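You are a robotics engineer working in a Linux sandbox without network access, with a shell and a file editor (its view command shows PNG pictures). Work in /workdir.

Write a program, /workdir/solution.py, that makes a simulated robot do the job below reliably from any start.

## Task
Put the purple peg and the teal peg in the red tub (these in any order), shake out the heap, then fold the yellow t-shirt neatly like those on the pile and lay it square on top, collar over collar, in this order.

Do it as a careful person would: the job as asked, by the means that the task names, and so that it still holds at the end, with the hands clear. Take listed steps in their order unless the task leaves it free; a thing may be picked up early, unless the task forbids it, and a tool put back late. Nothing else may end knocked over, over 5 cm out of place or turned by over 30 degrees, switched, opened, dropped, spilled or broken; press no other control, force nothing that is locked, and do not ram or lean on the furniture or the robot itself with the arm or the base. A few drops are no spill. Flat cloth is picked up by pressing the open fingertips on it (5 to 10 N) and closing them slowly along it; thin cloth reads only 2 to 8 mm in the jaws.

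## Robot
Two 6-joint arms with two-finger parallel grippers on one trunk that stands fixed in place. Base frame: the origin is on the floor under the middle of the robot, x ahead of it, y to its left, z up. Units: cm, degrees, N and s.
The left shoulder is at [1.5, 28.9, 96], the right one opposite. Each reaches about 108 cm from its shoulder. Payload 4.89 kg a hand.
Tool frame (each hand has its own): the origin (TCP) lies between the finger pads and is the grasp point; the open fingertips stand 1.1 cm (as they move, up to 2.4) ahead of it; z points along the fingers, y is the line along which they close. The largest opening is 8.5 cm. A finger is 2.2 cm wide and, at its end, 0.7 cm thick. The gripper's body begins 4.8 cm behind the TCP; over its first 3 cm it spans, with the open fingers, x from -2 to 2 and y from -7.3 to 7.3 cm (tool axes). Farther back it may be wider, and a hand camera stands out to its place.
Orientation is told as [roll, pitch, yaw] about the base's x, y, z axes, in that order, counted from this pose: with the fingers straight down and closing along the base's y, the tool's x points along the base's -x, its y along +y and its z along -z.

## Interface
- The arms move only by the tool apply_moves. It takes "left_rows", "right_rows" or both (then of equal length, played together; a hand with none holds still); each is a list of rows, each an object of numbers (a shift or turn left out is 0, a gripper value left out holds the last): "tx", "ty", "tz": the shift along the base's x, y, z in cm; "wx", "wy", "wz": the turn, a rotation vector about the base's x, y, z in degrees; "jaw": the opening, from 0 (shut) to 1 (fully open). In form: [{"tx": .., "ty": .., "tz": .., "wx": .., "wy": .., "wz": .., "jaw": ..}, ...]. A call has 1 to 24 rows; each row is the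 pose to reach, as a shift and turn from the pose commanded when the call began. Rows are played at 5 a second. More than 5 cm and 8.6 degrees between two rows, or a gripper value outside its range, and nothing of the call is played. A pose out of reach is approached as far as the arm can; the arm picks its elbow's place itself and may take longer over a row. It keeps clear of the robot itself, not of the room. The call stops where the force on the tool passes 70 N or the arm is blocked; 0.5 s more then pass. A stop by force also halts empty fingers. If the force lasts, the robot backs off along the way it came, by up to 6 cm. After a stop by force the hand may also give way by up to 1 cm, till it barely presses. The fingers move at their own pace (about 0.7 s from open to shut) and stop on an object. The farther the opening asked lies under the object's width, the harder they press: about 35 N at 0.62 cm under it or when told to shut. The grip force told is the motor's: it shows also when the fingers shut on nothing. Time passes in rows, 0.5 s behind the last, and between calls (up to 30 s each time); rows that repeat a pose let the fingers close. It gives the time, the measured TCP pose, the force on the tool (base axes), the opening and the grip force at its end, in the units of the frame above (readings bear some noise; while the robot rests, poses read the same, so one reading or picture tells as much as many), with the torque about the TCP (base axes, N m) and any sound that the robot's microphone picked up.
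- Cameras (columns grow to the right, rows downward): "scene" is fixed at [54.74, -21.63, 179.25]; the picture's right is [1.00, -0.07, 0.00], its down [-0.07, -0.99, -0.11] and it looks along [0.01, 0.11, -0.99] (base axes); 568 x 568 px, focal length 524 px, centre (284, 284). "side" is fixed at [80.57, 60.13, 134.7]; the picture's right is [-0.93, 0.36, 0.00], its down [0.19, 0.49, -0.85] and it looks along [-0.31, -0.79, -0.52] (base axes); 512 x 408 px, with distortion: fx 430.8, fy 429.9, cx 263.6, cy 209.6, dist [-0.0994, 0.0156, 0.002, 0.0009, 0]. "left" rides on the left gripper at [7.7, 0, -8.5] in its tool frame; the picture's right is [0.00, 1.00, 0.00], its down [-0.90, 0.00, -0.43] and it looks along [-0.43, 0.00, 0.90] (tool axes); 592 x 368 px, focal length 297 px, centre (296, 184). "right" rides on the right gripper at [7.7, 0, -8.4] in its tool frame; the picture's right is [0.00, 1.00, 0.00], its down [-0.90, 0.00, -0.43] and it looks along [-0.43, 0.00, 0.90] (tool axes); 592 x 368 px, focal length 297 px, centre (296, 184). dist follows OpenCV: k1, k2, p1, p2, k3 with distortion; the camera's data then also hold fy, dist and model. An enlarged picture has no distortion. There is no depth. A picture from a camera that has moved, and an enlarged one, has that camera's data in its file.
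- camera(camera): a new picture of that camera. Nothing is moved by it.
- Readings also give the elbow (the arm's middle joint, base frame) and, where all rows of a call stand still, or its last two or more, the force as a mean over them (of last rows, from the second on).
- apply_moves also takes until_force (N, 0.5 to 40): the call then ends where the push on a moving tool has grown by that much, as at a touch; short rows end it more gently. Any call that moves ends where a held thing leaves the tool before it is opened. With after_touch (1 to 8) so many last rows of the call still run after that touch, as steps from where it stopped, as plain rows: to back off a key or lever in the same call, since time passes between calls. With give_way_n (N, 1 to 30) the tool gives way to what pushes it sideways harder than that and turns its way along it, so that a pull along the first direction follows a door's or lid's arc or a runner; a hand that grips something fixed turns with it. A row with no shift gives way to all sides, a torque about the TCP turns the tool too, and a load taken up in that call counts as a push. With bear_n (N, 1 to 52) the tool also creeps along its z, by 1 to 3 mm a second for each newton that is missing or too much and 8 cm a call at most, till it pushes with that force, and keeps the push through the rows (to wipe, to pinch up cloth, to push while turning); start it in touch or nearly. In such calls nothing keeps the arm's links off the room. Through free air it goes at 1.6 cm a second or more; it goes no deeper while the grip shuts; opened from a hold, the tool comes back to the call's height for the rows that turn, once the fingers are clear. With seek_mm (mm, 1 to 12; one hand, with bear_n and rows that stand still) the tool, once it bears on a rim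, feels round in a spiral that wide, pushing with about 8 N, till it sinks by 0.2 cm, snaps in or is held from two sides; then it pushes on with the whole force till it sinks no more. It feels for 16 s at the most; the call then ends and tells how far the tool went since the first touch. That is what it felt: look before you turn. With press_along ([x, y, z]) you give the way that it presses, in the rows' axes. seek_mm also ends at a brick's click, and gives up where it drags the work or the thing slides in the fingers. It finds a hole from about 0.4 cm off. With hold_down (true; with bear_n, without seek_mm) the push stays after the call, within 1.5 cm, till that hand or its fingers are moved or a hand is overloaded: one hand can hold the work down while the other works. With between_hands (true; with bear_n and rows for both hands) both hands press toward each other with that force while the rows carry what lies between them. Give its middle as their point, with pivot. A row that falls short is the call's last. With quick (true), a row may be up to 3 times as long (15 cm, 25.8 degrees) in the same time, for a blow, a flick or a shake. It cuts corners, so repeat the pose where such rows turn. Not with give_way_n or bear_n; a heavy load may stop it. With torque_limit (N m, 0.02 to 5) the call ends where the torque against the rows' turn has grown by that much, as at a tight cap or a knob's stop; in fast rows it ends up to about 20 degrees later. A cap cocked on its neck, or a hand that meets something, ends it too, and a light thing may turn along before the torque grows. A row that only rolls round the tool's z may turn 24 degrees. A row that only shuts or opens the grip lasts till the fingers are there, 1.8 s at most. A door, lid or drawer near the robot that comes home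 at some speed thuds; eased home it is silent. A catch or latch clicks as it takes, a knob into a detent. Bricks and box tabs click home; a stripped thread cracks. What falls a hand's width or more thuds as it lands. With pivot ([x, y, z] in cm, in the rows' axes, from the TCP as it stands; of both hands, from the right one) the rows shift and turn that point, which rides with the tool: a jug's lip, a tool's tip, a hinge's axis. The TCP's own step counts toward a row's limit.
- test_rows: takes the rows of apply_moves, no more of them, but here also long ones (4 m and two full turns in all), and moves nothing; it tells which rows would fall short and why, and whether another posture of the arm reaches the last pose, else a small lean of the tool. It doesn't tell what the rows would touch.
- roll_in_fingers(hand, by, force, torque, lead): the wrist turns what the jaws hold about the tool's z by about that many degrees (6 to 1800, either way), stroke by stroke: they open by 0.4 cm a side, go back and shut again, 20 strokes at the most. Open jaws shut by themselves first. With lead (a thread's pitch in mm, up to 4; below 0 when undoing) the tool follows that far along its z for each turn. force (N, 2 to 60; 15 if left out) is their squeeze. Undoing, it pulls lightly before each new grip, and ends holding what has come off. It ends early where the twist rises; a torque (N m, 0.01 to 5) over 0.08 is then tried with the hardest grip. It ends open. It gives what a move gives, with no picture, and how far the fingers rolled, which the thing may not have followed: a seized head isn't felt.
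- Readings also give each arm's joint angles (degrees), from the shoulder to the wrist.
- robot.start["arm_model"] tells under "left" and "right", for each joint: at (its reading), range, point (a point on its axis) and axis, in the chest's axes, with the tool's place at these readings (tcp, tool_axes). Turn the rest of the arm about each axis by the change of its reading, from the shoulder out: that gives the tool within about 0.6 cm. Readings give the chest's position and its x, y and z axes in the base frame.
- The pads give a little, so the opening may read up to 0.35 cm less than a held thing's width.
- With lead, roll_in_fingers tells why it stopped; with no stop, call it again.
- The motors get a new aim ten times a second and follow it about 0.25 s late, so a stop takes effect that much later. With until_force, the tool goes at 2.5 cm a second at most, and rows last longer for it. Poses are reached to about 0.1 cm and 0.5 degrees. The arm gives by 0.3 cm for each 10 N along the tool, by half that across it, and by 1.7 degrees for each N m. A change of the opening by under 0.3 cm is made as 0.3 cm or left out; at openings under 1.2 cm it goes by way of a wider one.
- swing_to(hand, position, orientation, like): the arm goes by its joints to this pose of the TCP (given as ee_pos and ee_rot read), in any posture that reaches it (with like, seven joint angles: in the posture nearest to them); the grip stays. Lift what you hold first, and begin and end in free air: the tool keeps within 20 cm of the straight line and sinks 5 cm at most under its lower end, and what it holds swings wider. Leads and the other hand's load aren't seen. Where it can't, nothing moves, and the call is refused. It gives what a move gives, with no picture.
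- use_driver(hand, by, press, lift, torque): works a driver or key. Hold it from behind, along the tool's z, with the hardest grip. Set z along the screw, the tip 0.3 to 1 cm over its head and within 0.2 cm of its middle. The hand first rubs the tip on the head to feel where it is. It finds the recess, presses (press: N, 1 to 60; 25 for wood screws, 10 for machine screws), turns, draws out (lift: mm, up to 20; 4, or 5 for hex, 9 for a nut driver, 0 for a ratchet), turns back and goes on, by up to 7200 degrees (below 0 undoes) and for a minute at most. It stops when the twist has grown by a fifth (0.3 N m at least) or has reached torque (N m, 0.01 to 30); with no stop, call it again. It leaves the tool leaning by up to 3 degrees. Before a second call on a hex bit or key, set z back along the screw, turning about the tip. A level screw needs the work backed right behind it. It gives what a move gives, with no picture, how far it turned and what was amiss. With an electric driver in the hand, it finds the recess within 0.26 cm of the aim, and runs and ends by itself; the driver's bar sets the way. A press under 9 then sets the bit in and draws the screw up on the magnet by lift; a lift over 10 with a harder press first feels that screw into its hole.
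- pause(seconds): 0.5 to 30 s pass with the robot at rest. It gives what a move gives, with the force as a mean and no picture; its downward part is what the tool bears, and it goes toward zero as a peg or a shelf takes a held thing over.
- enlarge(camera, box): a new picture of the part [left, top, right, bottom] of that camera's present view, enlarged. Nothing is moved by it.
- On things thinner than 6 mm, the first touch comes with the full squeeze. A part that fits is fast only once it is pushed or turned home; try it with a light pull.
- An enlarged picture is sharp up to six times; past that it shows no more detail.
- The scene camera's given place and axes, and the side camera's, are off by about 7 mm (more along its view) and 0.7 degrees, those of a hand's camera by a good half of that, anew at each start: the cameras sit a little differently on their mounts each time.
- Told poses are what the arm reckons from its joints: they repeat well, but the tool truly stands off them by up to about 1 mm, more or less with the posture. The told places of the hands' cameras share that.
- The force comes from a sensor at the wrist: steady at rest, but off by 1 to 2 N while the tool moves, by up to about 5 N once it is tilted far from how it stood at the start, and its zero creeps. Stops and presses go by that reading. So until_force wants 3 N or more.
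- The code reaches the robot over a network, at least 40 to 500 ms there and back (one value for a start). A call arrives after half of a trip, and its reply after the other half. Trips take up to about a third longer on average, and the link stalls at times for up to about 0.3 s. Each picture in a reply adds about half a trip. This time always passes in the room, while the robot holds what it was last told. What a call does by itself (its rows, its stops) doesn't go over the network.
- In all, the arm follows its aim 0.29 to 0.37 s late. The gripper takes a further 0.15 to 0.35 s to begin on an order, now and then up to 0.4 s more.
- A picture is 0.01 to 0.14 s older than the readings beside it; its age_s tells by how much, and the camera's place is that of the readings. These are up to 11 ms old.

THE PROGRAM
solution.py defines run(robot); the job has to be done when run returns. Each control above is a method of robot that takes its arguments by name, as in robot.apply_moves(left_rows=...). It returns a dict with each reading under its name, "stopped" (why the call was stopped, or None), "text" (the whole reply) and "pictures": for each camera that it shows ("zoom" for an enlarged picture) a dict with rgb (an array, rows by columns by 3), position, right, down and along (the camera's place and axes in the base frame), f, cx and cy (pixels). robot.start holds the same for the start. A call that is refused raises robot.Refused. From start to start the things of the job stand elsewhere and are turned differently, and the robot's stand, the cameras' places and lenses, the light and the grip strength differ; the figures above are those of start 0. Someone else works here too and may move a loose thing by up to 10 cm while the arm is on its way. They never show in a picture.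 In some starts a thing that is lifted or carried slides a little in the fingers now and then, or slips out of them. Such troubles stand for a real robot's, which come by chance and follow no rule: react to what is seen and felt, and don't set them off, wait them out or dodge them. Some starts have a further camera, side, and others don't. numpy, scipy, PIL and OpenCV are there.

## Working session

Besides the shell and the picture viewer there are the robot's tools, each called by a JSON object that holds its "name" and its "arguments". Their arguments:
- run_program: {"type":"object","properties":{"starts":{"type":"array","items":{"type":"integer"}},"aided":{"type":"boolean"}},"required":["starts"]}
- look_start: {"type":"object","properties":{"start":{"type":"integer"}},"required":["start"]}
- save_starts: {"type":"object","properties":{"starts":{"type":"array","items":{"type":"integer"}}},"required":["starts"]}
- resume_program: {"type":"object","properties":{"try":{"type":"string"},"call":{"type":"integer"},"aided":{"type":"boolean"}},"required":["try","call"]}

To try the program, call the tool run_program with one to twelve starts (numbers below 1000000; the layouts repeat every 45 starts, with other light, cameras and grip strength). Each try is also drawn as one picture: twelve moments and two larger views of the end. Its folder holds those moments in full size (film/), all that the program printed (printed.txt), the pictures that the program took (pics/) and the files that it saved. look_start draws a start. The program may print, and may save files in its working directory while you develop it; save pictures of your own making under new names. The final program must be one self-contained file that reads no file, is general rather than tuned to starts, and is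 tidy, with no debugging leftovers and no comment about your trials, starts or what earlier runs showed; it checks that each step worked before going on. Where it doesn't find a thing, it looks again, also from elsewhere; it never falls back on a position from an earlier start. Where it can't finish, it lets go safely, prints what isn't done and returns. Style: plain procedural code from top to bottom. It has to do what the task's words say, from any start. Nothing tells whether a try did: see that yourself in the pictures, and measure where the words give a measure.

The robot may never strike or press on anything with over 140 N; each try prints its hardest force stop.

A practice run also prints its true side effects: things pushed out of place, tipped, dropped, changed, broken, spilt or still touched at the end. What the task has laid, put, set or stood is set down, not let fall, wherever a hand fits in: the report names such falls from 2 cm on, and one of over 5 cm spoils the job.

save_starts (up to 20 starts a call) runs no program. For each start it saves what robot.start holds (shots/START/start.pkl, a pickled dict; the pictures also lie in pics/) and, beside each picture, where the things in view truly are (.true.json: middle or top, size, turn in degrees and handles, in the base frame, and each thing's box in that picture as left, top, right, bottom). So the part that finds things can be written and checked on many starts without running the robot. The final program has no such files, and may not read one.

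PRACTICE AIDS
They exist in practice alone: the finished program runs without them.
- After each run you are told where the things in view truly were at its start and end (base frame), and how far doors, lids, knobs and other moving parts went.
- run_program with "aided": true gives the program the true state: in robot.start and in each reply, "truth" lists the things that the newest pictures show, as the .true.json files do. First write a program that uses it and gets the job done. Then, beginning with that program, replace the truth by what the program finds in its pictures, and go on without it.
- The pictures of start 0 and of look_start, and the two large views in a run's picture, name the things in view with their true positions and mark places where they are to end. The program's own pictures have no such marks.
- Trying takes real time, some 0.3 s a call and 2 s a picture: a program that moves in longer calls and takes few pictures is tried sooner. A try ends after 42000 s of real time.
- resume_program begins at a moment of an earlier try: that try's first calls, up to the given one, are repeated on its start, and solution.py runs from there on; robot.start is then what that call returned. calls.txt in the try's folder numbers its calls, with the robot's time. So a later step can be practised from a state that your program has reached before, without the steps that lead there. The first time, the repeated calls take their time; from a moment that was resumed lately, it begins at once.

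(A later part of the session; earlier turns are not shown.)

```bash
cd /workdir; cat src/p/4_pegs.py; sed -n 1,300p src/p/5_cloth.py
```

```text
# ---------------------------------------------------------------- the pegs

def find_thing(pictures, colour, height, lengths, widths):
    """The rectangle of a thing of this colour and size on the table, or None."""
    for picture in pictures:
        view = from_above(picture, height)
        mask = coloured(view, colour) & (distance_from(state["top"]) < lengths[0] / 2)
        for shirt in patches(coloured(view, "yellow"), 60):
            mask &= ~hull(shirt)
        for patch in patches(closed(mask, 0.5), 3):
            thing = rectangle(cells(patch))
            whole = np.isfinite(view[distance_from(patch) < 0.8]).all()
            if whole and lengths[0] < thing["length"] < lengths[1] and widths[0] < thing["width"] < widths[1]:
                return thing
    return None


def find_peg(pictures, colour):
    return find_thing(pictures, colour, 1.0, (6, 11.5), (0.8, 4.5))


def find_tub(pictures):
    return find_thing(pictures, "red", 2.6, (12, 19), (6.5, 13))


def search(finder, pictures, name):
    """What the finder makes of the pictures; failing that, of new ones from all over the table."""
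    thing = finder(pictures)
    top = cells(state["top"])
    near = top[np.linalg.norm(top, axis=1) < 105].mean(0)
    for offset in ((0, 0), (-15, 0), (0, -22), (0, 22), (12, -10)):
        if thing is not None:
            break
        thing = finder(look(near + offset, 52))
    if thing is None:
        raise GiveUp("the %s was not found" % name)
    return thing


def in_tub(peg, tub):
    offset = peg["middle"] - tub["middle"]
    return (abs(offset @ tub["axis"]) < tub["length"] / 2 - 2.5
            and abs(offset @ left_of(tub["axis"])) < tub["width"] / 2 - 0.8)


def nearer_hand(place):
    return min(HANDS, key=lambda hand: reach_to(hand, place))


def home_in(hand, thing, finder, height, opening):
    """Hovers over a thing and looks again until it is found right below the hand."""
    other = HANDS[1 - HANDS.index(hand)]
    for _ in range(4):
        wish = pose(thing["middle"], height, wrap(angle_of(thing["axis"]), 180), opening=opening)
        travel({other: parked(other), **choose({hand: leaning(wish)})})
        seen = finder([photograph(hand)])
        if seen is None:
            travel(choose({hand: leaning(pose(thing["middle"] - [8, 0], 32, 0, opening=opening))}))
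            seen = finder([photograph(hand)])
            if seen is None:
                break
        elif np.linalg.norm(seen["middle"] - thing["middle"]) < 2.5:
            return seen
        thing = seen
    raise Mishap("a thing is no longer where it was seen")


def put_peg_in_tub(colour, peg, tub, corner):
    hand = nearer_hand(peg["middle"])
    peg = home_in(hand, peg, lambda pictures: find_peg(pictures, colour), 9, 5.5)
    note(colour, peg); snap("peg")  #dev
    yaw = state[hand][3] + wrap(angle_of(peg["axis"]) - state[hand][3], 180)
    grasp = choose({hand: pitched(peg["middle"], 0.3, [yaw], 5.5)})[hand]
    move({hand: shifted(grasp, up=2.5)})
    if play(rows_through([{hand: grasp}], 1.0), until_force=8):
        raise Mishap("the fingers came down on something")
    move({hand: shifted(grasp, opening=1.3)})
    move({hand: shifted(state[hand], up=8)})
    if not 1.4 < state["reply"][hand + "_width"] < 2.4:
        raise Mishap("the peg is not in the fingers")

    tub = home_in(hand, tub, find_tub, 19, 1.3)
    note("tub", tub); snap("tub")  #dev
    axis = tub["axis"] * np.sign(tub["axis"] @ heading(state[hand][3]))
    spot = tub["middle"] + corner * (1.5 * left_of(axis) + 1.8 * axis)
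    over = pose(spot, 4.5, state[hand][3] + wrap(angle_of(axis) - state[hand][3]), opening=1.3)
    move({hand: over})
    play(rows_through([{hand: shifted(over, up=-3.8)}], 1.0), until_force=5)
    if state[hand][2] - state["table"] > 3.0:
        raise Mishap("the peg does not go into the tub")
    move({hand: shifted(state[hand], opening=2.6)})
    move({hand: shifted(over, up=14.5, opening=2.6)})
    return [photograph(hand)]


def put_pegs_in_tub(pictures):
    tub = search(find_tub, pictures, "red tub")
    pegs = {colour: search(lambda new: find_peg(new, colour), pictures, colour + " peg") for colour in ("purple", "teal")}
    for _ in range(6):
        outside = [colour for colour in pegs if not in_tub(pegs[colour], tub)]
        if not outside:
            return
        for colour in outside:
            try:
                put_peg_in_tub(colour, pegs[colour], tub, 1 if colour == "purple" else -1)
            except Mishap as mishap:
                note("MISHAP", mishap)  #dev
                let_go()
                break
        pictures = look(np.mean([tub["middle"]] * 2 + [peg["middle"] for peg in pegs.values()], 0), 52)
        tub = search(find_tub, pictures, "red tub")
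        pegs = {colour: search(lambda new: find_peg(new, colour), pictures, colour + " peg") for colour in pegs}
        note("pegs", [in_tub(peg, tub) for peg in pegs.values()]); snap("pegs")  #dev
    raise GiveUp("a peg would not go into the tub")


# ---------------------------------------------------------------- pinching cloth

def pinch(places, across, opening, turn, follows, height, steps, lean=(0, 0)):
    """Presses each hand's open fingertips on the cloth at its place and shuts them along a direction, in so
    many steps. Each hand shifts by its follow as it shuts, and it can turn on by turn afterwards."""
    square = wrap(angle_of(across) - 90, 180)
    yaws = {hand: [yaw + twist for yaw in (square, square - 180, square + 180)
                   if abs(yaw) < 140 and abs(yaw + turn + 20 * SIDE[hand]) < 148
                   for twist in (0, -10, 10, -20, 20, -30, 30, -40, 40)] for hand in places}
    if len(places) == 1:
        travel({hand: parked(hand) for hand in HANDS if hand not in places})
    down = choose({hand: pitched(place, height, yaws[hand] or [square], opening, lean) for hand, place in places.items()})
    rows = {}
    for hand in down:
        shut = shifted(down[hand], follows[hand], opening=0.0)
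        down[hand][:3] += finger_shortening(opening) * tool_axes(down[hand][None])[0, :, 2]
        rows[hand] = np.vstack([np.linspace(down[hand], shifted(shut, opening=1.4), steps + 1)[1:], shut])
    near_rim = map_value(state["elbow room"], list(places.values())).min() < ELBOW_ROOM
    travel({hand: shifted(down[hand], up=7.0 if near_rim else 2.4) for hand in down})
    if play(rows_through([down], 0.9), until_force=28):
        state["elbow room"] -= 1.0
        raise Missed("the fingers came down on something")
    if play(rows) or not hold_cloth(down):
        raise Missed("the fingers caught no cloth")
    hand_shots("pinch", down)  #dev


def pinch_edge(grips, across, turn=0.0, opening=EDGE_OPENING, height=0.0, lean=(0, 0)):
    """Pinches the shirt's edge at each hand's grip. The outer finger sweeps the edge toward the inner one."""
    inward = {hand: across * np.sign((state["shirt"] - grips[hand]) @ across) for hand in grips}
    pinch({hand: grips[hand] + (opening / 2 - EDGE_CLEARANCE) * inward[hand] for hand in grips}, across, opening, turn,
          {hand: EDGE_FOLLOW * opening / 2 * inward[hand] for hand in grips}, height, 4, lean)


def release(aways, opening=3.5):
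    """Opens the jaws and draws each hand off the cloth in its direction."""
    move({hand: shifted(state[hand], opening=opening) for hand in aways})
    wishes = [{hand: shifted(state[hand], share * aways[hand], up) for hand in aways} for share, up in ((1, 0.3), (1.3, 5))]
    for wish in wishes:
        for hand in wish:
            wish[hand][:2] = within_reach(hand, wish[hand][:2], max(reach_to(hand, state[hand][:2]), MAX_REACH))
    move(*with_leans(wishes), pace=2.5)


def lowered(poses, height):
    return {hand: shifted(high, up=min(state["table"] + height - high[2], 0)) for hand, high in poses.items()}


def let_go():
    """Lowers whatever the hands hold to the table, opens them and lifts them clear."""
    holding = [hand for hand in HANDS if holds(hand)]
    if any(state[hand][2] > state["table"] + 18 for hand in holding):
        for hand in HANDS:
            if hand not in holding:
                play(rows_through([{hand: shifted(state[hand], up=3)}, {hand: parked(hand)}]))
        room = np.minimum(state["room"], 16) - 0.15 * np.linalg.norm(MAP - [70, -5], axis=-1)
        state["shirt"] = MAP.reshape(-1, 2)[room.argmax()]
        across = state["shirt"] - np.mean([state[hand][:2] for hand in holding], 0)
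        over = {hand: shifted(state[hand], across) for hand in holding}
        play(rows_through(with_leans([over, lowered(over, 10)]), 3.0))
    if any(state[hand][2] > state["table"] + 3 for hand in holding):
        play(rows_through(with_leans([lowered({hand: state[hand] for hand in holding}, 2)]), 1.0), until_force=5)
    shut = [hand for hand in HANDS if state[hand][6] < 1.4]
    if shut:
        play(rows_through([{hand: shifted(state[hand], opening=4.0) for hand in shut}]))
    play(rows_through([raised({hand: state[hand] for hand in HANDS})]))


def persist(step, *arguments):
    """Runs a step that begins with a look at the shirt, and runs it again after a missed pinch."""
    for _ in range(2):
        try:
            return step(*arguments)
        except Missed as missed:
            note("MISSED", missed)  #dev
            let_go()
    return step(*arguments)


def see_shirt(height, share=0.5):
    return find_shirt(look(state["shirt"]), height, share)


# ---------------------------------------------------------------- shaking out

def find_site(footprint, reached, angles, wish):
    """The place and direction on the table at which a footprint has room and the hands reach their
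    points. All are given as (ahead, to the left); reached lists (hand, point, radius)."""
    origins = MAP[::4, ::4].reshape(-1, 2)
    origins = origins[np.linalg.norm(origins - wish, axis=1) < 30]
    best = (np.inf, None, None)
    for angle in angles:
        frame = axes_of(heading(angle))
        room = map_value(state["room"], origins[:, None] + footprint @ frame).min(1)
        cost = np.maximum(2.0 - room, 0) ** 2 + 0.04 * np.linalg.norm(origins - wish, axis=1) + abs(angle - angles[0]) / 10
        for hand, point, radius in reached:
            places = origins + point @ frame
            cost += np.maximum(reach_to(hand, places) - radius, 0) ** 2 / 30
            cost += np.maximum(ELBOW_ROOM - map_value(state["elbow room"], places), 0) ** 2 / 8
        if cost.min() < best[0]:
            best = (cost.min(), origins[cost.argmin()], frame[0])
    note("site", best[0], best[1], angle_of(best[2]))  #dev
    return best[1:]


def covering(profile):
    """Points all over a symmetric shape, given as (ahead, half width) pairs."""
    stations, halves = np.transpose(profile)
    return np.array([(ahead, share * np.interp(ahead, stations, halves))
                     for ahead in np.union1d(stations, np.arange(stations[0], stations[-1], 3))
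                     for share in np.linspace(-1, 1, 11)])


def pair(middle, axis, span, height, yaws, lean=0.0):
    """Poses for two hands that hold an edge square to the axis."""
    return {hand: pose(middle + SIDE[hand] * span / 2 * left_of(axis), height, yaws[hand], lean * axis) for hand in HANDS}


def hand_span():
    return np.linalg.norm(state["left"][:2] - state["right"][:2])


def hand_turn(places, axis):
    """By how much the line between the hands must turn to lie square to the axis."""
    return wrap(angle_of(left_of(axis)) - angle_of(places["left"][:2] - places["right"][:2]))


def draw_taut(goal):
    """Moves the hands toward a goal until the cloth between them pulls."""
    check_grip(HANDS)
    play(rows_through([goal], 0.5), until_force=3)
    check_grip(HANDS)


def hang_and_shake(middle, axis, drop, loose, widest):
    """Lifts the pinched shirt clear of the table, draws it taut between the hands and shakes it.
    Returns the hands' yaws."""
    start, span = (state["left"][:2] + state["right"][:2]) / 2, hand_span()
    turn = hand_turn(state, axis)
    loose = max(loose, span - 1)
    widest = max(widest, loose + 3)
    wishes = []
    for share, rise in ((0, 0.25), (0.15, 0.55), (0.4, 0.8), (0.7, 1)):
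        wishes.append(pair(start + share * (middle - start), heading(angle_of(axis) - (1 - share) * turn),
                           span + share * (loose - span), rise * (drop + 3),
                           {hand: state[hand][3] + share * turn for hand in HANDS}))
    yaws = {hand: state[hand][3] + turn for hand in HANDS}
    *goals, highest = with_leans(wishes + [pair(middle, axis, widest, drop + 14, yaws)])
    taut = {hand: shifted(highest[hand], up=-11) for hand in HANDS}
    inward = (loose - widest) / 2 * left_of(axis)
    move(*goals, choose({hand: leaning(shifted(taut[hand], SIDE[hand] * inward)) for hand in HANDS}))
    draw_taut(taut)
    high, = with_leans([{hand: shifted(state[hand], up=11) for hand in HANDS}])
    if play({hand: np.repeat([high[hand], state[hand]] * 2, (2, 2, 2, 4), 0) for hand in HANDS}, quick=True):
        raise Mishap("the shake was cut short")
    check_grip(HANDS)
    fixed_shots("hang")  #dev
    return yaws


def pinch_heap(points, axis):
    """Pinches a heap at the two ends of its longest span, for holding it square to the axis."""
    angle = max(range(-135, 45, 3), key=lambda each: np.ptp(points @ heading(each)))
    places = {}
    for hand in HANDS:
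        end = farthest(points, -SIDE[hand] * heading(angle))
        places[hand] = points[np.linalg.norm(points - end, axis=1) < 4].mean(0)
    note("ends", places)  #dev
    pinch(places, left_of(heading(angle)), HEAP_OPENING, hand_turn(places, axis), dict.fromkeys(HANDS, (0, 0)), 0.2, 0)


def pinch_sleeves(points, frame, axis):
    """Pinches a spread shirt by its sleeves, for holding it square to the axis."""
    upper = points[(points - frame["origin"]) @ frame["axis"] > 0.55 * frame["length"]]
    grips = {hand: farthest(upper, (-0.3, SIDE[hand]) @ axes_of(frame["axis"])) for hand in HANDS}
    note("sleeves", grips)  #dev
    pinch_edge(grips, left_of(frame["axis"]), hand_turn(grips, axis))


def shake_by_ends(frame, loose):
    """Takes the heap by its ends, or a shirt with a known frame by its sleeves, shakes it and lays it down
    sideways. The hands part by at least loose as they lift it. Returns the direction of the free edge."""
    shirt = see_shirt(0.5, 0.85)[0]
    snap("heap", shirt)  #dev
    start = SLEEVE_DROP - 3
    origin, axis = find_site(covering([(3, 10), (10, 15), (start - 8, 16.5), (start - 0.5, 16.5)]),
                             [("right", (start, -21), 98), ("right", (0, -20), 96), ("left", (0, 20), 78)],
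                             [90, 86, 82, 94], state["shirt"] - [2, 19])
    if frame:
        pinch_sleeves(cells(shirt), frame, axis)
    else:
        pinch_heap(cells(shirt), axis)
    yaws = hang_and_shake(origin + start * axis, axis, SLEEVE_DROP, loose, 44)
    move(*with_leans([pair(origin + ahead * axis, axis, hand_span() - slack, height, yaws)
                      for ahead, height, slack in ((start - 5, SLEEVE_DROP - 8, 0.5), (10, 10.5, 1), (0, 2.0, 2))]), pace=3.5)
    release(dict.fromkeys(HANDS, -0.5 * axis), 5.0)
    state["shirt"] = origin + 12 * axis
    return axis


def shake_by_hem(outward, least_area):
    """Takes the shirt, if it covers this area, by the corners of the hem that lies outward, shakes it and
    swings it out face down, with the hem toward the robot. Returns the direction of the collar."""
    shirt, views = see_shirt(0.5)
    snap("lay1", shirt); note("area", len(cells(shirt)) * CELL ** 2, least_area)  #dev
    if len(cells(shirt)) * CELL ** 2 < least_area:
        raise Mishap("the shirt is still wrapped up")
    note("print", *[print_area(shirt, views, (colour,)) for colour in ("red", "teal", "blue", "white")])  #dev
    face_up = print_area(shirt, views, ("red",)) < print_area(shirt, views, ("teal", "white")) + 1
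    corners = [farthest(cells(shirt), heading(angle_of(outward) + turn)) for turn in (38, -38)]
    along = unit(corners[0] - corners[1])
    grips = dict(zip(HANDS if face_up else HANDS[::-1], (corners[0] - 1.5 * along, corners[1] + 1.5 * along)))
    hem, axis = find_site(covering([(-2.5, 8), (-0.5, 16), (2, 17), (6, 16), (19, 15.5), (24, 19), (30, 23), (36, 23), (41, 10)]),
                          [(hand, (ahead, aside * SIDE[hand]), 97) for hand in HANDS
                           for ahead, aside in ((SWING_REACH, 14), (32, 20), (3, 15.5))],
                          [0, -4, 4, -8, 8, -12, 12, -16, 16], state["shirt"] - [20, -7])
    note("hem", corners, face_up)  #dev
    pinch_edge(grips, left_of(along), hand_turn(grips, axis))
    yaws = hang_and_shake(hem + (SWING_REACH - 26) * axis, axis, HEM_DROP, 24, 32)

    far, landed = with_leans([pair(hem + SWING_REACH * axis, axis, hand_span(), HEM_DROP + 5.5, yaws, 15),
                              pair(hem + EDGE_BITE * axis, axis, hand_span() - 1, 1.3, yaws, 20)])
    move({hand: shifted(far[hand], -26 * axis, -3) for hand in HANDS})
    rows = {}
    for hand in HANDS:
        throw = [shifted(far[hand], back * axis, up) for back, up in ((-18, -2), (-8, -1), (0, 0), (-1, -7), (-4, -14))]
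        rows[hand] = np.vstack([throw, np.linspace(throw[-1], landed[hand], 10)[1:]])
    note("swing", far, landed, [arm_balls(hand, rows[hand])[1].max() for hand in HANDS])  #dev
    if play(rows, quick=True):
        raise Mishap("the swing was cut short")
    check_grip(HANDS)
    release(dict.fromkeys(HANDS, -1.5 * axis))
    state["shirt"] = hem + 20 * axis
    return axis


def lies_flat(shirt, frame):
    """Whether the body has its full length, and its full width all the way up from the hem."""
    points, left, stations = cells(shirt) - frame["origin"], left_of(frame["axis"]), np.arange(2.5, 20, 2.5)
    widths = outline(points, left, -stations) + outline(points, -left, stations)
    note("widths", widths)  #dev
    return widths.min() > 0.63 * frame["length"] and frame["length"] > 1.2 * frame["width"]


def shake_out():
    """Shakes the shirt out until it lies flat and face down. Returns its cells and its frame."""
    frame, folded_area = None, state["pile"]["area"]
    for attempt in range(6):
        try:
            outward = persist(shake_by_ends, frame, 24 if attempt else 32)
            if attempt < FORCE_WRAP: raise Mishap("forced")  #dev
            axis = persist(shake_by_hem, outward, 0 if attempt % 3 == 2 else 1.7 * folded_area)
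            shirt, views = see_shirt(0.5)
            frame = measure_shirt(shirt, axis)
            note("frame", frame); snap("lay2", shirt)  #dev
            if attempt < FORCE_REDO: continue  #dev
            if lies_flat(shirt, frame) and print_area(shirt, views, ("teal", "white")) < 15:
                return shirt, frame
            if frame["area"] < 2.8 * folded_area:
                frame = None
        except Mishap as mishap:
            note("MISHAP", mishap)  #dev
            let_go()
            frame = None
    raise GiveUp("the shirt would not lie flat")


# ---------------------------------------------------------------- folding

def carry_over(grips, line, outward, rests):
    """Carries the edge that was pinched at the grips in an arch across a line, to rest at each hand's height."""
    wishes = []
    for angle in (35, 70, 105, 145, 180):
        wish, share = {}, angle / 180
        for hand, grip in grips.items():
            radius = max((grip - line) @ outward - EDGE_BITE, 1.0)
            beyond = (state[hand][:2] - line) @ outward
            slack = np.interp(radius, (4, 10), (-0.5, 0.6))
            aside = radius * heading(angle)[0] + (beyond - radius) * max(1 - 2 * share, 0) + slack * share
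            wish[hand] = pose(within_reach(hand, state[hand][:2] + (aside - beyond) * outward),
                              FOLD_ARCH * radius * heading(angle)[1] + rests[hand] * min(1.6 * share + 0.3, 1),
                              state[hand][3], FOLD_LEAN * share * outward)
        wishes.append(wish)
    move(*with_leans(wishes), pace=3.0)
    check_grip(grips)
    hand_shots("fold", grips)  #dev
    release(dict.fromkeys(grips, -3.0 * outward), 3.0)


def side_grips(shirt, frame, far_hand, outward):
    """Where to take a side of the shirt: its sleeve by the far hand, and by the other hand near the hem,
    where there is room."""
    points = cells(shirt)
    ahead = (points - frame["origin"]) @ frame["axis"]
    edge = np.array([farthest(points[abs(ahead - station) < 0.6], outward) for station in np.arange(2.4, 6)])
    low = edge[np.minimum(map_value(state["elbow room"], edge), ELBOW_ROOM).argmax()]
    sleeve = farthest(points[ahead > frame["length"] / 2], unit(outward + 0.3 * frame["axis"])) - 0.5 * frame["axis"]
    return {hand: sleeve if hand == far_hand else low for hand in HANDS}
```

```bash
cd /workdir; sed -n 300,600p src/p/5_cloth.py
```

```text
def fold_side(shirt, frame, far_hand, line, outward, layers):
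    """Folds what lies beyond a line in across it. Returns the shirt's cells afterwards."""
    for attempts_left in range(4, -1, -1):
        grips = side_grips(shirt, frame, far_hand, outward)
        grips = {hand: grip for hand, grip in grips.items() if (grip - line) @ outward > 2.2}
        note("side", far_hand, grips, line, outward)  #dev
        if not grips:
            return shirt
        if not attempts_left:
            raise Mishap("a side of the shirt would not fold in")
        try:
            pinch_edge(grips, outward)
            carry_over(grips, line, outward, {hand: 1.3 + 0.5 * layers if hand == far_hand else 1.6 for hand in grips})
        except Mishap as missed:
            note("MISSED", missed)  #dev
            let_go()
        shirt = see_shirt(0.7)[0]
        snap("side", shirt)  #dev


def fold_sides(shirt, frame):
    """Folds both sides in, to the width of the pile, and the hem a little narrower so that it will not show.
    Returns the shirt's cells afterwards."""
    excess = 0.0
    for layers, hand, reach, creep in zip((1, 2), HANDS, frame["sides"], FOLD_CREEPS):
        outward = SIDE[hand] * left_of(frame["axis"])
        line = frame["origin"] + ((state["pile"]["width"] + WIDTH_MARGIN) / 2 - TAPER - excess / 2) * outward
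        outward = unit(outward - (TAPER + SIDE[hand] * COLLAR_SHIFT) / frame["length"] * frame["axis"])
        bunched = np.clip(0.15 * (frame["length"] / 2 - reach), -0.4, 0.4)
        shirt = fold_side(shirt, frame, hand, line + (creep + bunched) * outward, outward, layers)
        upper_half = -SIDE[hand] * frame["length"] * np.linspace(0.5, 0.85, 7)
        excess = np.clip(np.median(outline(cells(shirt) - line, outward, upper_half)), -1.2, 1.2)
        note("excess", bunched, excess)  #dev
    return shirt


def end_grip(shirt, frame, side, inset=2.1):
    """The point of a folded shirt's lower edge just inside its left (1) or right (-1) corner."""
    points = cells(shirt) - frame["origin"]
    corner = np.median(outline(points, side * left_of(frame["axis"]), -side * np.arange(3, 8)))
    aside = side * (corner - inset)
    reach = outline(points, -frame["axis"], [-aside])[0]
    return frame["origin"] + np.array([-reach, aside]) @ axes_of(frame["axis"])


def fold_hem_up(shirt, axis):
    """Folds the hem up toward the collar, to the length of the pile. If the collar lies too far off, the
    shirt is first drawn nearer."""
    for _ in range(3):
        strip = measure_shirt(shirt, axis)
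        note("strip", strip)  #dev
        axis = strip["axis"]
        grips = {hand: end_grip(shirt, strip, SIDE[hand]) for hand in HANDS}
        half = strip["length"] - state["pile"]["length"] - LENGTH_MARGIN
        try:
            pinch_edge(grips, axis)
        except Missed as missed:
            note("MISSED", missed)  #dev
            let_go()
            shirt = see_shirt(0.7)[0]
            continue
        nearer = max(reach_to(hand, grips[hand] + (2 * half - EDGE_BITE) * axis) for hand in HANDS) - 99
        note("nearer", nearer)  #dev
        if nearer > 2.5:
            move(*with_leans([{hand: shifted(state[hand], -back * axis, 6) for hand in HANDS} for back in (0, nearer - 2.2)]),
                 pace=2.5)
            grips = {hand: grips[hand] - nearer * axis for hand in HANDS}
        line = (grips["left"] + grips["right"]) / 2 + half * axis
        carry_over(grips, line, -unit(2 * half * axis + HEM_SHIFT * left_of(axis)), dict.fromkeys(HANDS, 2.8))
        state["shirt"] = line + 11 * axis
        return axis
    raise Mishap("the hem would not fold up")


# ---------------------------------------------------------------- stacking

def see_folded(axis, front_up):
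    """The cells and the frame of the folded shirt on the table."""
    pictures = look(state["shirt"], 50)
    shirt = find_folded(pictures, 1.2)
    folded = measure_shirt(shirt, axis)
    note("bundle", folded); snap("bundle", shirt)  #dev
    if any(abs(folded[size] - state["pile"][size]) > 5.5 for size in ("width", "length")):
        raise GiveUp("the folded shirt has not the size of those on the pile")
    if front_up and print_area(shirt, [from_above(picture, 1.2) for picture in pictures], ("red", "white")) < 5:
        raise GiveUp("the folded shirt does not lie front up")
    return shirt, folded


def turn_over(axis):
    """Lifts the folded shirt by the corners of its last fold and lays it down front up, turned so that the
    right one of these corners points toward the pile. Returns the new direction of the collar."""
    shirt, folded = see_folded(axis, front_up=False)
    axis, length = folded["axis"], folded["length"]
    edge, facing = find_site(covering([(-2, 10), (length + LAY_DRAG, 10)]),
                             [("left", (3, -6.5), 91), ("right", (3, 6.5), 88), ("right", (length - 4, 6.5), 88)],
                             FLIP_ANGLES, state["pile"]["middle"] + [-18, 34])
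    turn = wrap(angle_of(-facing) - angle_of(axis))
    pinch_edge({hand: end_grip(shirt, folded, SIDE[hand]) for hand in HANDS}, axis, turn, FOLD_OPENING, 0.15)
    start, span = (state["left"][:2] + state["right"][:2]) / 2, hand_span() + 0.3
    yaws = {hand: state[hand][3] for hand in HANDS}
    wishes = [pair(start + ahead * axis, axis, span, height, yaws) for ahead, height in ((1, 7), (4, 17), (4, length + 4))]
    across = edge + (length + LAY_DRAG + 1) * facing - start - 4 * axis
    wishes += [pair(start + 4 * axis + share * across, heading(angle_of(axis) + share * turn), span, length + 4,
                    {hand: yaws[hand] + share * turn for hand in HANDS}, -share * LAY_LEAN) for share in (0.33, 0.67, 1)]
    wishes += [pair(edge + ahead * facing, -facing, span, height, {hand: yaws[hand] + turn for hand in HANDS}, -LAY_LEAN)
               for ahead, height in ((length / 2 + LAY_DRAG + 1, length / 2 + 2.5), (LAY_DRAG + 4, 4), (3, 1.6))]
    goals = with_leans(wishes)
    note("flip", turn, goals[5], goals[-1])  #dev
    move(*goals[:6], pace=3.0)
    check_grip(HANDS)
    move(*goals[6:], pace=2.2)
    check_grip(HANDS)
    release(dict.fromkeys(HANDS, -2.5 * facing), 3.5)
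    state["shirt"] = edge + length / 2 * facing
    return facing


def held_corner(grip, folded):
    """Where a grip on the last fold ends up after the pinch, as (ahead, to the left) of the shirt's middle."""
    return axes_of(folded["axis"]) @ (grip - folded["middle"]) + [FOLD_OPENING - EDGE_CLEARANCE - 0.3, 0]


def drag_path(corner, axis, goal, new_axis):
    """A way for the right hand, which holds this corner, along which the trailing shirt swings from one axis
    to the other. Returns its places, how far the shirt has turned at each, and the way that it pulls at last."""
    start, lever = state["right"][:2], corner - [DRAG_CENTRE, 0]
    first, last = [unit(lever) @ axes_of(each) for each in (axis, new_axis)]
    trail = (lever @ lever + DRAG_SPREAD ** 2) / np.linalg.norm(lever)
    ends = start - trail * first, goal - trail * last
    pulls = np.linalg.norm(goal - start) * np.linspace(0.1, 0.8, 12)
    share = np.linspace(0, 1, 49)[:, None]
    paths = []
    for out in pulls:
        for into in pulls:
            second, third = ends[0] + out * first, ends[1] - into * last
            near = (1 - share) ** 2 * ends[0] + 2 * share * (1 - share) * second + share ** 2 * third
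            far = (1 - share) ** 2 * second + 2 * share * (1 - share) * third + share ** 2 * ends[1]
            paths.append(within_reach("right", near + share * (far - near) + trail * unit(far - near), DRAG_REACH))
    paths = np.array(paths)
    headings = np.tile(first, paths.shape[:2] + (1,))
    for step in range(1, len(share)):
        headings[:, step] = unit(paths[:, step] - paths[:, step - 1] + trail * headings[:, step - 1])
    slant = np.degrees(np.arccos(np.clip((unit(np.diff(paths, axis=1)) * headings[:, 1:]).sum(-1), -1, 1)))
    miss = np.degrees(np.linalg.norm(headings[:, -1] - last, axis=1))
    reach = reach_to("right", paths).max(1)
    hook = np.maximum(slant[:, -8:].max(1) - 50, 0)
    best = ((miss ** 2 + hook ** 2) / 4 + (slant.max(1) / 15) ** 2 + slant[:, -8:].mean(1) / 10
            + np.maximum(reach - 100, 0) / 5).argmin()
    note("path miss", miss[best], "slant", slant[best].max(), slant[best, -1], "reach", reach[best])  #dev
    return paths[best, ::2], wrap(angle_of(headings[best, ::2].T) - angle_of(first)), last


def drag_poses(places, turns, yaw, lean, floor):
    """Poses that draw the pinched corner through the places: high enough to clear the pile's edge, and at last
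    down to a floor of this height. The hand's yaw and lean turn with the shirt."""
    pile, wishes = state["pile"], []
    for place, turn in zip(places, turns):
        outside = (abs(axes_of(pile["axis"]) @ (place - pile["middle"])) - [pile["length"] / 2, pile["width"] / 2]).max()
        height = min(np.interp(outside, (6, 9 + DRAG_LIFT), (pile["height"] + DRAG_LIFT, 5)),
                     floor + 1.6 + DRAG_DESCENT * np.linalg.norm(places[-1] - place))
        wishes.append({"right": pose(place, height, yaw + turn, lean @ axes_of(heading(turn)))})
    return with_leans(wishes)


def drag(poses, pace=3.0):
    move(*poses, pace=pace)
    check_grip(["right"])


def trailing_error(expected, axis):
    """By how many degrees, about the right hand, the middle of the shirt's collar half lies off its expected place."""
    travel(choose({"left": viewpoints(expected, 42, -55)}))
    points = cells(find_shirt([photograph("left")], 1.0)[0])
    seen = points[points @ axis > np.percentile(points @ axis, 99.5) - 11].mean(0)
    return wrap(angle_of(seen - state["right"][:2]) - angle_of(expected - state["right"][:2]))


def draw_onto_pile(axis):
    """Pinches the right corner of the last fold and draws the shirt by it up onto the pile. The hand pinches
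    with a lean, so that righting it raises the other corner too. Near the end the left hand looks how the
    shirt trails, and the rest of the way is bent to set it straight."""
    shirt, folded = see_folded(axis, front_up=True)
    axis, pile = folded["axis"], state["pile"]
    for inset in np.arange(2.3, 5.5, 0.5):
        grip = end_grip(shirt, folded, -1, inset)
        corner = held_corner(grip, folded)
        goal = pile["middle"] + (corner - OVERSHOOT) @ axes_of(pile["axis"])
        if reach_to("right", goal) < MAX_REACH:
            break
    note("inset", inset)  #dev
    turn = wrap(angle_of(pile["axis"]) - angle_of(axis))
    pinch_edge({"right": grip}, axis, turn, FOLD_OPENING, 0.15, -CORNER_PITCH * left_of(axis))
    yaw, lean = state["right"][3], (12, -DRAG_PITCH) @ axes_of(axis)
    places, turns, last = drag_path(corner, axis, goal, pile["axis"])
    to_go = np.linalg.norm(places - goal, axis=1)
    stop = max(abs(to_go - LOOK_DISTANCE).argmin(), 2)
    note("drag", corner, goal, "held", state["right"], "stop", places[stop], turns[stop], turns[-1], to_go[stop])  #dev
    drag(drag_poses(places, turns, yaw, lean, pile["height"])[:stop + 1])

    collar_half = (folded["middle"] + (folded["length"] / 2 - 5.5) * axis - places[0]) @ axes_of(heading(turns[stop]))
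    error = trailing_error(places[stop] + collar_half, heading(angle_of(axis) + turns[stop]))
    wanted = (HEADING_AIM - error - 1.5 * (turns[-1] - turn)) / TURN_PER_SWERVE
    swerve = np.clip(wanted, *SWERVES)
    note("DRAG", state["right"], "error", error, "miss", turns[-1] - turn, "swerve", swerve); snap("drag", n=1)  #dev
    shares = np.array([0.85, 0.65, 0.45, 0.33, 0.22, 0.11, 0])
    rest = np.column_stack([np.interp(-shares * to_go[stop], -to_go[stop:], each[stop:]) for each in (*places.T, turns)])
    bend = np.interp(shares, (0, 0.35, 0.7, 1), (0, 1, 1, 0))[:, None] * swerve * left_of(-last)
    cramped = np.interp(reach_to("right", places).max(), (DRAG_REACH - 2, DRAG_REACH), (0, 1))
    bend += cramped * (OVERSHOOT[0] - CRAMPED_OVERSHOOT) * (1 - shares)[:, None] * pile["axis"]
    bend += np.clip(0.7 * (wanted - swerve), -3, 0) * left_of(pile["axis"])
    way = within_reach("right", rest[:, :2] + bend, DRAG_REACH)
    drag(drag_poses(way, rest[:, 2], yaw, lean, pile["height"]), 4.9)
    note("END", state["right"])  #dev
    release({"right": 2.0 * last}, 4.0)


def see_stack():
    """The cells of the shirt on the pile. Where the top of the pile has been drawn along, its new place is noted."""
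    pile, pictures = state["pile"], pile_pictures()
    shirt = find_folded(pictures, pile["height"] + 1.2)
    below = agreed([from_above(picture, pile["height"] - 1.0) for picture in pictures], "blue", 0.6)
    for showing in patches(below & (distance_from(shirt) < 10), 10)[:1]:
        drawn = np.percentile((cells(showing) - pile["middle"]) @ pile["axis"], 0.5) + (pile["length"] + COLLAR_STAND) / 2
        pile["middle"] = pile["middle"] + min(drawn + 0.5, 0) * np.array([1, 0.4]) @ axes_of(pile["axis"])
        note("drawn", drawn)  #dev
    note("laid", measure_shirt(shirt, pile["axis"])); snap("laid", shirt)  #dev
    return shirt


def corner_pull(shirt, side):
    """The pull, back and outward, that brings the left (1) or right (-1) corner of the last fold over the pile's."""
    pile = state["pile"]
    outward = axes_of(pile["axis"]) * [[-1], [side]]
    corner = farthest((cells(shirt) - pile["middle"]) @ outward.T, heading(45))
    note("corner", side, corner)  #dev
    return np.clip([pile["length"] / 2, pile["width"] / 2] - CORNER_ROUNDING - corner, 0, LONGEST_TUG) @ outward


def tug_corner(shirt, side, pull):
    """Pinches a corner of the laid shirt's last fold and draws it out."""
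    pile = state["pile"]
    laid = measure_shirt(shirt, pile["axis"])
    pinch_edge({"right": end_grip(shirt, laid, side, 2.3)}, laid["axis"], 0, FOLD_OPENING, pile["height"] + 0.35)
    held, way = state["right"], pull - PLEAT_SLACK * laid["axis"]
    places = within_reach("right", held[:2] + np.outer((0.4, 1), way))
    drag(drag_poses(places, (0, 0), held[3], held[4:6], pile["height"]), 1.5)
    note("TUG", side, axes_of(pile["axis"]) @ pull, held, state["right"])  #dev
    release({"right": 2.0 * unit(way)}, 4.0)


def square_up():
    """Tugs the near corners of the laid shirt out over those of the pile, and checks its edges."""
    shirt = see_stack()
    for least_pull in LEAST_TUGS:
        pulls = {side: corner_pull(shirt, side) for side in SIDE.values()}
        side = max(pulls, key=lambda each: np.linalg.norm(pulls[each]))
        if np.linalg.norm(pulls[side]) < least_pull:
            break
        try:
            tug_corner(shirt, side, pulls[side])
        except Mishap as missed:
            note("MISSED", missed)  #dev
            let_go()
        shirt = see_stack()
    pile = state["pile"]
    edges = abs(np.percentile((cells(shirt) - pile["middle"]) @ axes_of(pile["axis"]).T, (0.2, 99.8), axis=0))
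    misfit = abs(edges - [pile["length"] / 2, pile["width"] / 2] - PILE_ROUNDING).max()
    note("misfit", misfit, edges.ravel())  #dev
    if misfit > TOLERANCE:
        raise GiveUp("an edge of the shirt lies %.1f cm off the pile's" % misfit)


def run(robot):
    state.clear()
    state.update(robot=robot, reply=robot.start, obstacles=[])
    variant()  #dev
    state.update({hand: measured_pose(hand, 0) for hand in HANDS})
    left_to_do = ["put the pegs in the tub", "shake out the heap", "fold the t-shirt", "lay it square on the pile"]
    try:
        pictures = survey()
        snap("survey")  #dev
        put_pegs_in_tub(pictures)
        left_to_do.pop(0)
        study_pile(pictures)
        find_shirt(pictures, 2.0)
        map_table(pictures + look(state["shirt"] - [8, 0]))
        shirt, frame = shake_out()
        left_to_do.pop(0)
        axis = fold_hem_up(fold_sides(shirt, frame), frame["axis"])
        left_to_do.pop(0)
        axis = persist(turn_over, axis)
        locate_pile()
        persist(draw_onto_pile, axis)
        square_up()
        left_to_do.pop(0)
    except (Mishap, GiveUp, robot.Refused, ValueError, IndexError) as trouble:
        note("TROUBLE", trouble, __import__("traceback").format_exc()); fixed_shots("trouble")  #dev
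        let_go()
        print("Not done: %s (%s)." % (", ".join(left_to_do), trouble))
```

```bash
cd /workdir; cat mock.py mockall.sh build.sh src/dev.py
```

```text
import pickle,sys,os,json,numpy as np,cv2,time
from scipy.spatial.transform import Rotation as Rot
src=open('/workdir/solution.py').read()
D=np.diag([-1.,1,-1]); HN=('left','right')
def hd(a): return np.array([np.cos(np.radians(a)),np.sin(np.radians(a))])
def lf(v): return np.array([-v[1],v[0]])
def rect(c,yaw,a,b): e=hd(yaw);f=lf(e); return np.array([c+e*a/2*i+f*b/2*j for i,j in((1,1),(-1,1),(-1,-1),(1,-1))])
def layout(no):
    tr={}
    for c in ('scene','left','right','side'):
        for t in json.load(open(f'/workdir/shots/{no}/pics/000_{c}.true.json'))['things']: tr[t['name']]=t
    return {**pickle.load(open('/workdir/layouts.pkl','rb'))[no],**tr}
class Refused(Exception): pass
class R:
    Refused=Refused
    def __init__(s,no,g):
        s.g=g; s.start=pickle.load(open(f'/workdir/shots/{no}/start.pkl','rb')); tr=layout(no); s.no=no
        s.H=H=np.array(tr['yellow t-shirt']['centre'][:2]); get=lambda k,d:(np.array(tr[k]['centre'][:2]),tr[k]['yaw']) if k in tr else d
        s.o={'tub':get('red tub',0),'purple':get('purple peg',0),'teal':get('teal peg',0),'basket':get('small washing basket',(H+[-8,32],-135)),'pile':get('folded blue t-shirt',(H+[22.5,-38.5],-42))}
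        s.p={h:(np.array(s.start[h+'_ee_pos']),Rot.from_euler('xyz',s.start[h+'_ee_rot'],degrees=True).as_matrix()@D) for h in HN}
        s.w={h:8.5 for h in HN}; s.held={h:None for h in HN}; s.t=0; s.stage=0; s.sg=1 if tr['yellow t-shirt']['neck'][0]>H[0] else -1; s.worst=0
        s.shirt=[(H+s.sg*np.array([[11.5,-5],[10.5,3.5],[4,4],[0,9],[-8,4],[-12,2],[-9,-3],[-3,-7]]),0,0.6,(205,175,70)),(rect(H,0,9,8),0,9,(205,175,70))]
    def rep(s,stopped=None):
        r={'clock':round(s.t,1),'text':'','stopped':stopped,'pictures':{}}
        for h in HN:
            r[h+'_ee_pos']=s.p[h][0].tolist(); r[h+'_ee_rot']=Rot.from_matrix(s.p[h][1]@D).as_euler('xyz',degrees=True).tolist(); r[h+'_width']=s.w[h]; r[h+'_contact_force']=[0,0,0]; r[h+'_finger_force']=0
        return r
    def tip(s,h): return s.p[h][0]+2.4*s.p[h][1][:,2]
    def released(s):
        Y=(205,175,70); a,b=s.tip('left')[:2],s.tip('right')[:2]; m=(a+b)/2; l=(a-b)/np.linalg.norm(a-b); ax=-lf(l); s.stage+=1
        if s.stage==3 and s.g.get('FORCE_REDO') and not hasattr(s,'redone'): s.stage=1; s.redone=1; s.sg=-1
        P=lambda pts,o,ax:np.array([o+p*ax+q*lf(ax) for p,q in pts])
        if s.stage==1:
            s.shirt=[(P([(-1,20),(4,19),(23,14.5),(23,-14.5),(4,-19),(-1,-20)],m,ax),0,.6,Y)]
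            s.shirt+=[(P([(1,2),(4,2),(4,-2),(1,-2)],m,ax),.6,.6,(225,85,55))] if s.sg>0 else [(P([(1,8),(4,8),(4,-8),(1,-8)],m,ax),.6,.6,(225,220,210))]
        else:
            if s.stage==2: s.fr=(m-2.7*ax,ax)
            half=lambda f:[(0,6.6),(40,8.6),(41,6),(39,0)] if f else [(0,15.5),(25,15.5),(23,18.5),(31,22.5),(38.5,15.5),(41,6),(39,0)]
            if s.stage<6: s.shirt=[(P(half(s.stage>3)+[(p,-q) for p,q in half(s.stage>4)[::-1]],*s.fr),0,.6,Y)]

            if s.stage==6: s.shirt=[(P([(-17,7.6),(4,8.8),(4,-8.8),(-17,-7.6)],m,ax),0,2,Y)]
            if s.stage==7: s.shirt=[(P([(-3,8.3),(19,9.3),(19,-9.3),(-3,-8.3)],m,-ax),0,2,Y),(P([(-1,7),(2,7),(2,-7),(-1,-7)],m,-ax),2,2,(225,220,210))]
            if s.stage in(8,11):
                c,y=s.o['pile']; s.shirt=[(P([(-11,9.5),(11,9.5),(11,-9.5),(-11,-9.5)],c,hd(y+90)),4.2,6.3,Y)]
            W=(225,220,210)
            if s.stage==9:
                y=np.degrees(np.arctan2(-s.p['right'][1][1,0],-s.p['right'][1][0,0])); ax=hd((y+90+90)%180-90); m=b-7*lf(ax)
            if s.stage in(9,10): s.shirt=[(P([(-3,8.3),(19,9.3),(19,-9.3),(-3,-8.3)],m,ax),0,2,Y),(P([(-1,7),(2,7),(2,-7),(-1,-7)],m,ax),2,2,W)]
    def apply_moves(s,until_force=None,quick=False,**k):
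        n=None; base=dict(s.p); stopped=None; k={h:k[h+'_rows'] for h in HN if h+'_rows' in k}; ns={len(v) for v in k.values()}
        assert len(ns)==1 and 1<=min(ns)<=24,ns
        for i in range(min(ns)):
            rel=False; s.t+=.2
            for h,rows in k.items():
                w=rows[i]; p=base[h][0]+[w['tx'],w['ty'],w['tz']]; Rr=Rot.from_rotvec(np.radians([w['wx'],w['wy'],w['wz']])).as_matrix()@base[h][1]
                q=3 if quick else 1
                assert np.linalg.norm(p-s.p[h][0])<=5*q and np.degrees(Rot.from_matrix(Rr@s.p[h][1].T).magnitude())<=8.6*q,'step'
                s.p[h]=(p,Rr); t=s.tip(h)
                fl=78.2 if np.linalg.norm(t[:2]-s.o['pile'][0])<9 else 74
                if until_force and until_force<20 and t[2]<fl: s.p[h]=(p+[0,0,fl-t[2]],Rr); stopped='touch'
                if s.held[h] in s.o: s.o[s.held[h]]=(t[:2],np.degrees(np.arctan2(-Rr[1,0],-Rr[0,0])))
                if 'jaw' in w:
                    assert 0<=w['jaw']<=1; j=w['jaw']*8.5
                    if j<1.4 and not s.held[h] and t[2]<80:
                        for c in ('purple','teal'):
                            if np.linalg.norm(t[:2]-s.o[c][0])<1.5: s.held[h]=c
                        if j<.1 and not s.held[h] and np.linalg.norm(s.o['tub'][0]-s.o['teal'][0])<6 and t[2]<(80 if s.stage==8 else 76): s.held[h]='cloth'
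                    if j>2 and s.held[h]: rel|=s.held[h]=='cloth'; s.held[h]=None
                    s.w[h]=j if not s.held[h] else .4 if s.held[h]=='cloth' else 1.64
            if until_force==3 and np.linalg.norm(s.tip('left')-s.tip('right'))>(28 if s.stage==1 else 41): stopped='taut'
            if rel and not getattr(s,'slipped',0)==1: s.released()
            elif rel: s.slipped=2
            if os.environ.get('SLIP')==str(s.stage) and not hasattr(s,'slipped') and s.held['right']=='cloth' and s.tip('right')[2]>float(os.environ.get('Z',80)):
                s.held['right']=None; s.w['right']=0; s.slipped=1 if s.held['left'] else 2; stopped='the held thing left the tool'
            s.check()
            if stopped: break
        s.t+=.7
        return s.rep(stopped)
    def check(s):
        g=s.g; st=g['state']
        if 'table' not in st: return
        old=st['reply']; st['reply']=s.rep(); sh=[g['arm_balls'](h,g['measured_pose'](h,st[h][3])[None]) for h in HN]; o=g['overlap'](sh[0][0],sh[1][0])[0]
        if max(o,sh[0][1][0],sh[1][1][0])>0.9: s.bad.append((round(s.t,1),[f for f in (sys._getframe(i).f_code.co_name for i in (3,4,5)) if f not in('play','move')][0],s.stage,round(o,1),round(sh[0][1][0],1),round(sh[1][1][0],1)))
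        st['reply']=old
    def camera(s,camera):
        p=dict(s.start['pictures'][camera])
        if camera in HN:
            t,Rr=s.p[camera]; p.update(position=t+Rr@[7.7,0,-8.5],right=Rr@[0,1,0],down=Rr@[-.903,0,-.43],along=Rr@[-.43,0,.903])
            im=np.full((368,592,3),(120,117,110),'u1')
            def draw(poly,z0,z1,col):
                poly=np.vstack([np.linspace(a,b,40) for a,b in zip(poly,np.roll(poly,-1,0))]); out=[]
                for z in np.linspace(z0,z1,max(1,int((z1-z0)*2))):
                    d=np.c_[poly,np.full(len(poly),74+z)]-p['position']; w=d@p['along']; ok=w>2
                    if ok.sum()>2: cv2.fillPoly(im,[np.rint(np.c_[p['cx']+p['f']*(d@p['right'])/w,p['cy']+p['f']*(d@p['down'])/w][ok]*8).astype('i4')],col,cv2.LINE_AA,3)
            c=s.H+[-49,7]; u=hd(-45);v=hd(45)
            draw(np.array([c,c+u*160,c+u*160+v*72,c+v*72]),0,0,(200,170,125))
            draw(rect(*s.o['basket'],28,19),0,8.5,(225,222,210)); draw(rect(*s.o['tub'],15,9),0,3,(175,65,50))
            draw(rect(*s.o['pile'],18.9,22.9),0,2.1,(50,85,55)); draw(rect(*s.o['pile'],18.9,22.9),2.1,4.2,(85,130,190))
            c,y=s.o['pile']; draw(np.array([c+a*hd(y+90)+b*hd(y) for a,b in [(9,5),(6,0),(9,-5),(6.8,0)]]),4.2,4.2,(60,95,150))
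            for k,col in (('purple',(140,85,185)),('teal',(55,165,150))):
                if k not in s.held.values(): draw(rect(*s.o[k],8.4,1.8),0,1.6,col)
            if 'cloth' not in s.held.values():
                for l in s.shirt: draw(*l)
            elif s.stage in(7,10):
                y=np.degrees(np.arctan2(-s.p['right'][1][1,0],-s.p['right'][1][0,0])); draw(s.tip('right')[:2]+np.array([[-3,-2.8],[19,-3],[19,15.5],[-3,14]])@np.array([hd(y+90),hd(y+180)]),0,2,(205,175,70))
            p['rgb']=im
        r=s.rep(); r['pictures']={camera:p}; s.t+=.3; return r
    def enlarge(s,camera,box): assert box[0]<box[2] and box[1]<box[3],box; r=s.camera(camera); r['pictures']={'zoom':r['pictures'][camera]}; return r
    def pause(s,seconds): s.t+=seconds; return s.rep()
if __name__=='__main__':
  for no in map(int,sys.argv[1:]):
    d=f'/tmp/mk/x_start{no}'; os.makedirs(d,exist_ok=True); os.chdir(d); os.system('rm -f *'); g={}; exec(compile(src,'solution.py','exec'),g)
    g.update(eval(os.environ.get('V','{}'))); r=R(no%45,g); r.bad=[]; t0=time.process_time(); g['run'](r)
    bad={}
    for b in [b for b in r.bad if 'peg' not in b[1]]: k=b[1:3]; bad[k]=np.maximum(bad.get(k,0),b[3:]).round(1)
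    print('start',no,'sim',round(r.t),'cpu',round(time.process_time()-t0,1),'stage',r.stage,{k:v.tolist() for k,v in bad.items()})
cd /workdir; (python3 mock.py 0 1 2 3 4 5 6 7 8 9 > /tmp/a.txt 2>&1 & python3 mock.py 10 11 12 13 14 15 16 17 18 19 > /tmp/b.txt 2>&1; wait); cat /tmp/a.txt /tmp/b.txt | cut -c1-330
#!/bin/bash
# build.sh dev [variants.py] | final
cd /workdir
if [ "$1" = final ]; then cat src/p/*.py | grep -v '#dev$' > solution.py
else (cat src/p/*.py src/dev.py; if [ -n "$2" ]; then cat "$2"; else echo 'VARIANTS = {}'; fi) > solution.py; fi
python3 -c "import ast;ast.parse(open('/workdir/solution.py').read())"; wc -l solution.py


# ---- development hooks
import os, time, pickle, sys
_LOG = open('log.txt', 'a'); _D = {'pics': [], 'n': 0, 't0': time.time(), 'truth': None}
np.set_printoptions(precision=1, suppress=True, linewidth=250)
def _fmt(x):
    if isinstance(x, dict): return '{' + ' '.join('%s:%s' % (k, _fmt(v)) for k, v in x.items() if k != 'cells') + '}'
    if isinstance(x, (list, tuple)): return '[' + ' '.join(_fmt(v) for v in x) + ']'
    if isinstance(x, (float, np.floating)): return '%.4g' % x
    if isinstance(x, np.ndarray) and x.shape == (2,) and abs(np.linalg.norm(x) - 1) < 1e-3: return '<%.1f>' % angle_of(x)
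    return str(x)
def note(*a): _LOG.write(' '.join(_fmt(x) for x in a) + '\n'); _LOG.flush()
def _caller():
    f = sys._getframe(2); names = []
    while f and len(names) < 2:
        if f.f_code.co_name not in ('play', 'move', 'choose', 'with_leans', '<listcomp>', '<dictcomp>'): names.append(f.f_code.co_name)
        f = f.f_back
    return '<'.join(names)
def brief(r, n, options):
    extra = [l for l in r['text'].split('\n') if l and not l.startswith(('clock', 'left_', 'right_', 'chest')) and 'joints allow' not in l]
    note('  .', _caller(), 'n%d' % n, options or '', 'clk', r['clock'], 'real %.0f' % (time.time() - _D['t0']),
         *['| %s F%s w%.2f' % (measured_pose(h, state[h][3])[:6], np.array(r[h + '_contact_force']), r[h + '_width']) for h in HANDS], r['stopped'] or '', extra or '')
def tight(options, balls, strains, best):
    o = overlap(*[balls[h][best[h]][None] for h in HANDS])[0]; s = [strains[h][best[h]] for h in HANDS]
    if o > 0.3 or max(s) > 0.3: note('  TIGHT', _caller(), 'overlap', o, 'strain', s, *[options[h][0][best[h]] for h in HANDS])
class _Spy:
    def __init__(s, robot): s.r = robot; s.Refused = robot.Refused
    def __getattr__(s, k): return getattr(s.r, k)
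    def camera(s, camera):
        r = s.r.camera(camera=camera)
        if r.get('truth'): _D['truth'] = {**(_D['truth'] or {}), **{t['name']: t for t in r['truth']}}
        return r
def keep(cam, picture): _D['pics'] = _D['pics'][-3:] + [(cam, dict(picture), state['reply'].get(cam + '_width'))]
def snap(tag, mask=None, n=2):
    _D['n'] += 1; t = (_D['truth'] or {}).get('yellow t-shirt')
    if t and tag not in ('peg', 'tub', 'pegs', 'pile'): note('TRUTH', tag, {k: v for k, v in t.items() if k not in ('name', 'box', 'corners')})
    pickle.dump({'pics': _D['pics'][-n:], 'truth': _D['truth'], 'mask': None if mask is None else np.packbits(mask), 'table': state['table'],
                 'hands': {h: state[h] for h in HANDS}, 'pile': {k: v for k, v in state.get('pile', {}).items() if k != 'cells'}}, open('%02d_%s.pkl' % (_D['n'], tag), 'wb'))
def _shots(tag, cams):
    _D['truth'] = {k: v for k, v in (_D['truth'] or {}).items() if k != 'yellow t-shirt'}
    for c in cams: keep(c, state['robot'].camera(camera=c)['pictures'][c])
    snap(tag, n=len(cams))
def hand_shots(tag, hands):
    if tag in SHOTS: _shots(tag + 'H', list(hands))
def fixed_shots(tag):
    if tag in SHOTS: _shots(tag + 'F', [c for c in ('side', 'scene') if c in state['robot'].start['pictures']][:2])
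SHOTS = ('trouble',)
def start_number(): return int(os.getcwd().split('start')[-1].split('_')[0])
def variant():
    state['robot'] = _Spy(state['robot'])
    v = VARIANTS.get(start_number(), {}); globals().update(v); note('variant', v)
_find_site = find_site
def find_site(footprint, reached, angles, wish):
    o, a = _find_site(footprint, reached, angles, wish); _D['n'] += 1
    im = np.dstack([np.clip(state['room'] * 20 + 128, 0, 255).astype('u1')] * 3); im[state['room'] < 0, 2] = 0
    for h, d in state["obstacles"][-1:]: im[abs(d) < 0.3] = (255, 0, 255)
    for p in o + np.array(footprint) @ np.array([a, left_of(a)]): cv2.circle(im, tuple(int(v) for v in ((p - MAP_CORNER) / CELL)[::-1]), 2, (0, 0, 255), -1)
    cv2.imwrite('%02d_site.png' % _D['n'], np.rot90(im)); return o, a
FORCE_REDO = 0
FORCE_AGAIN = 0
FORCE_WRAP = 0
```

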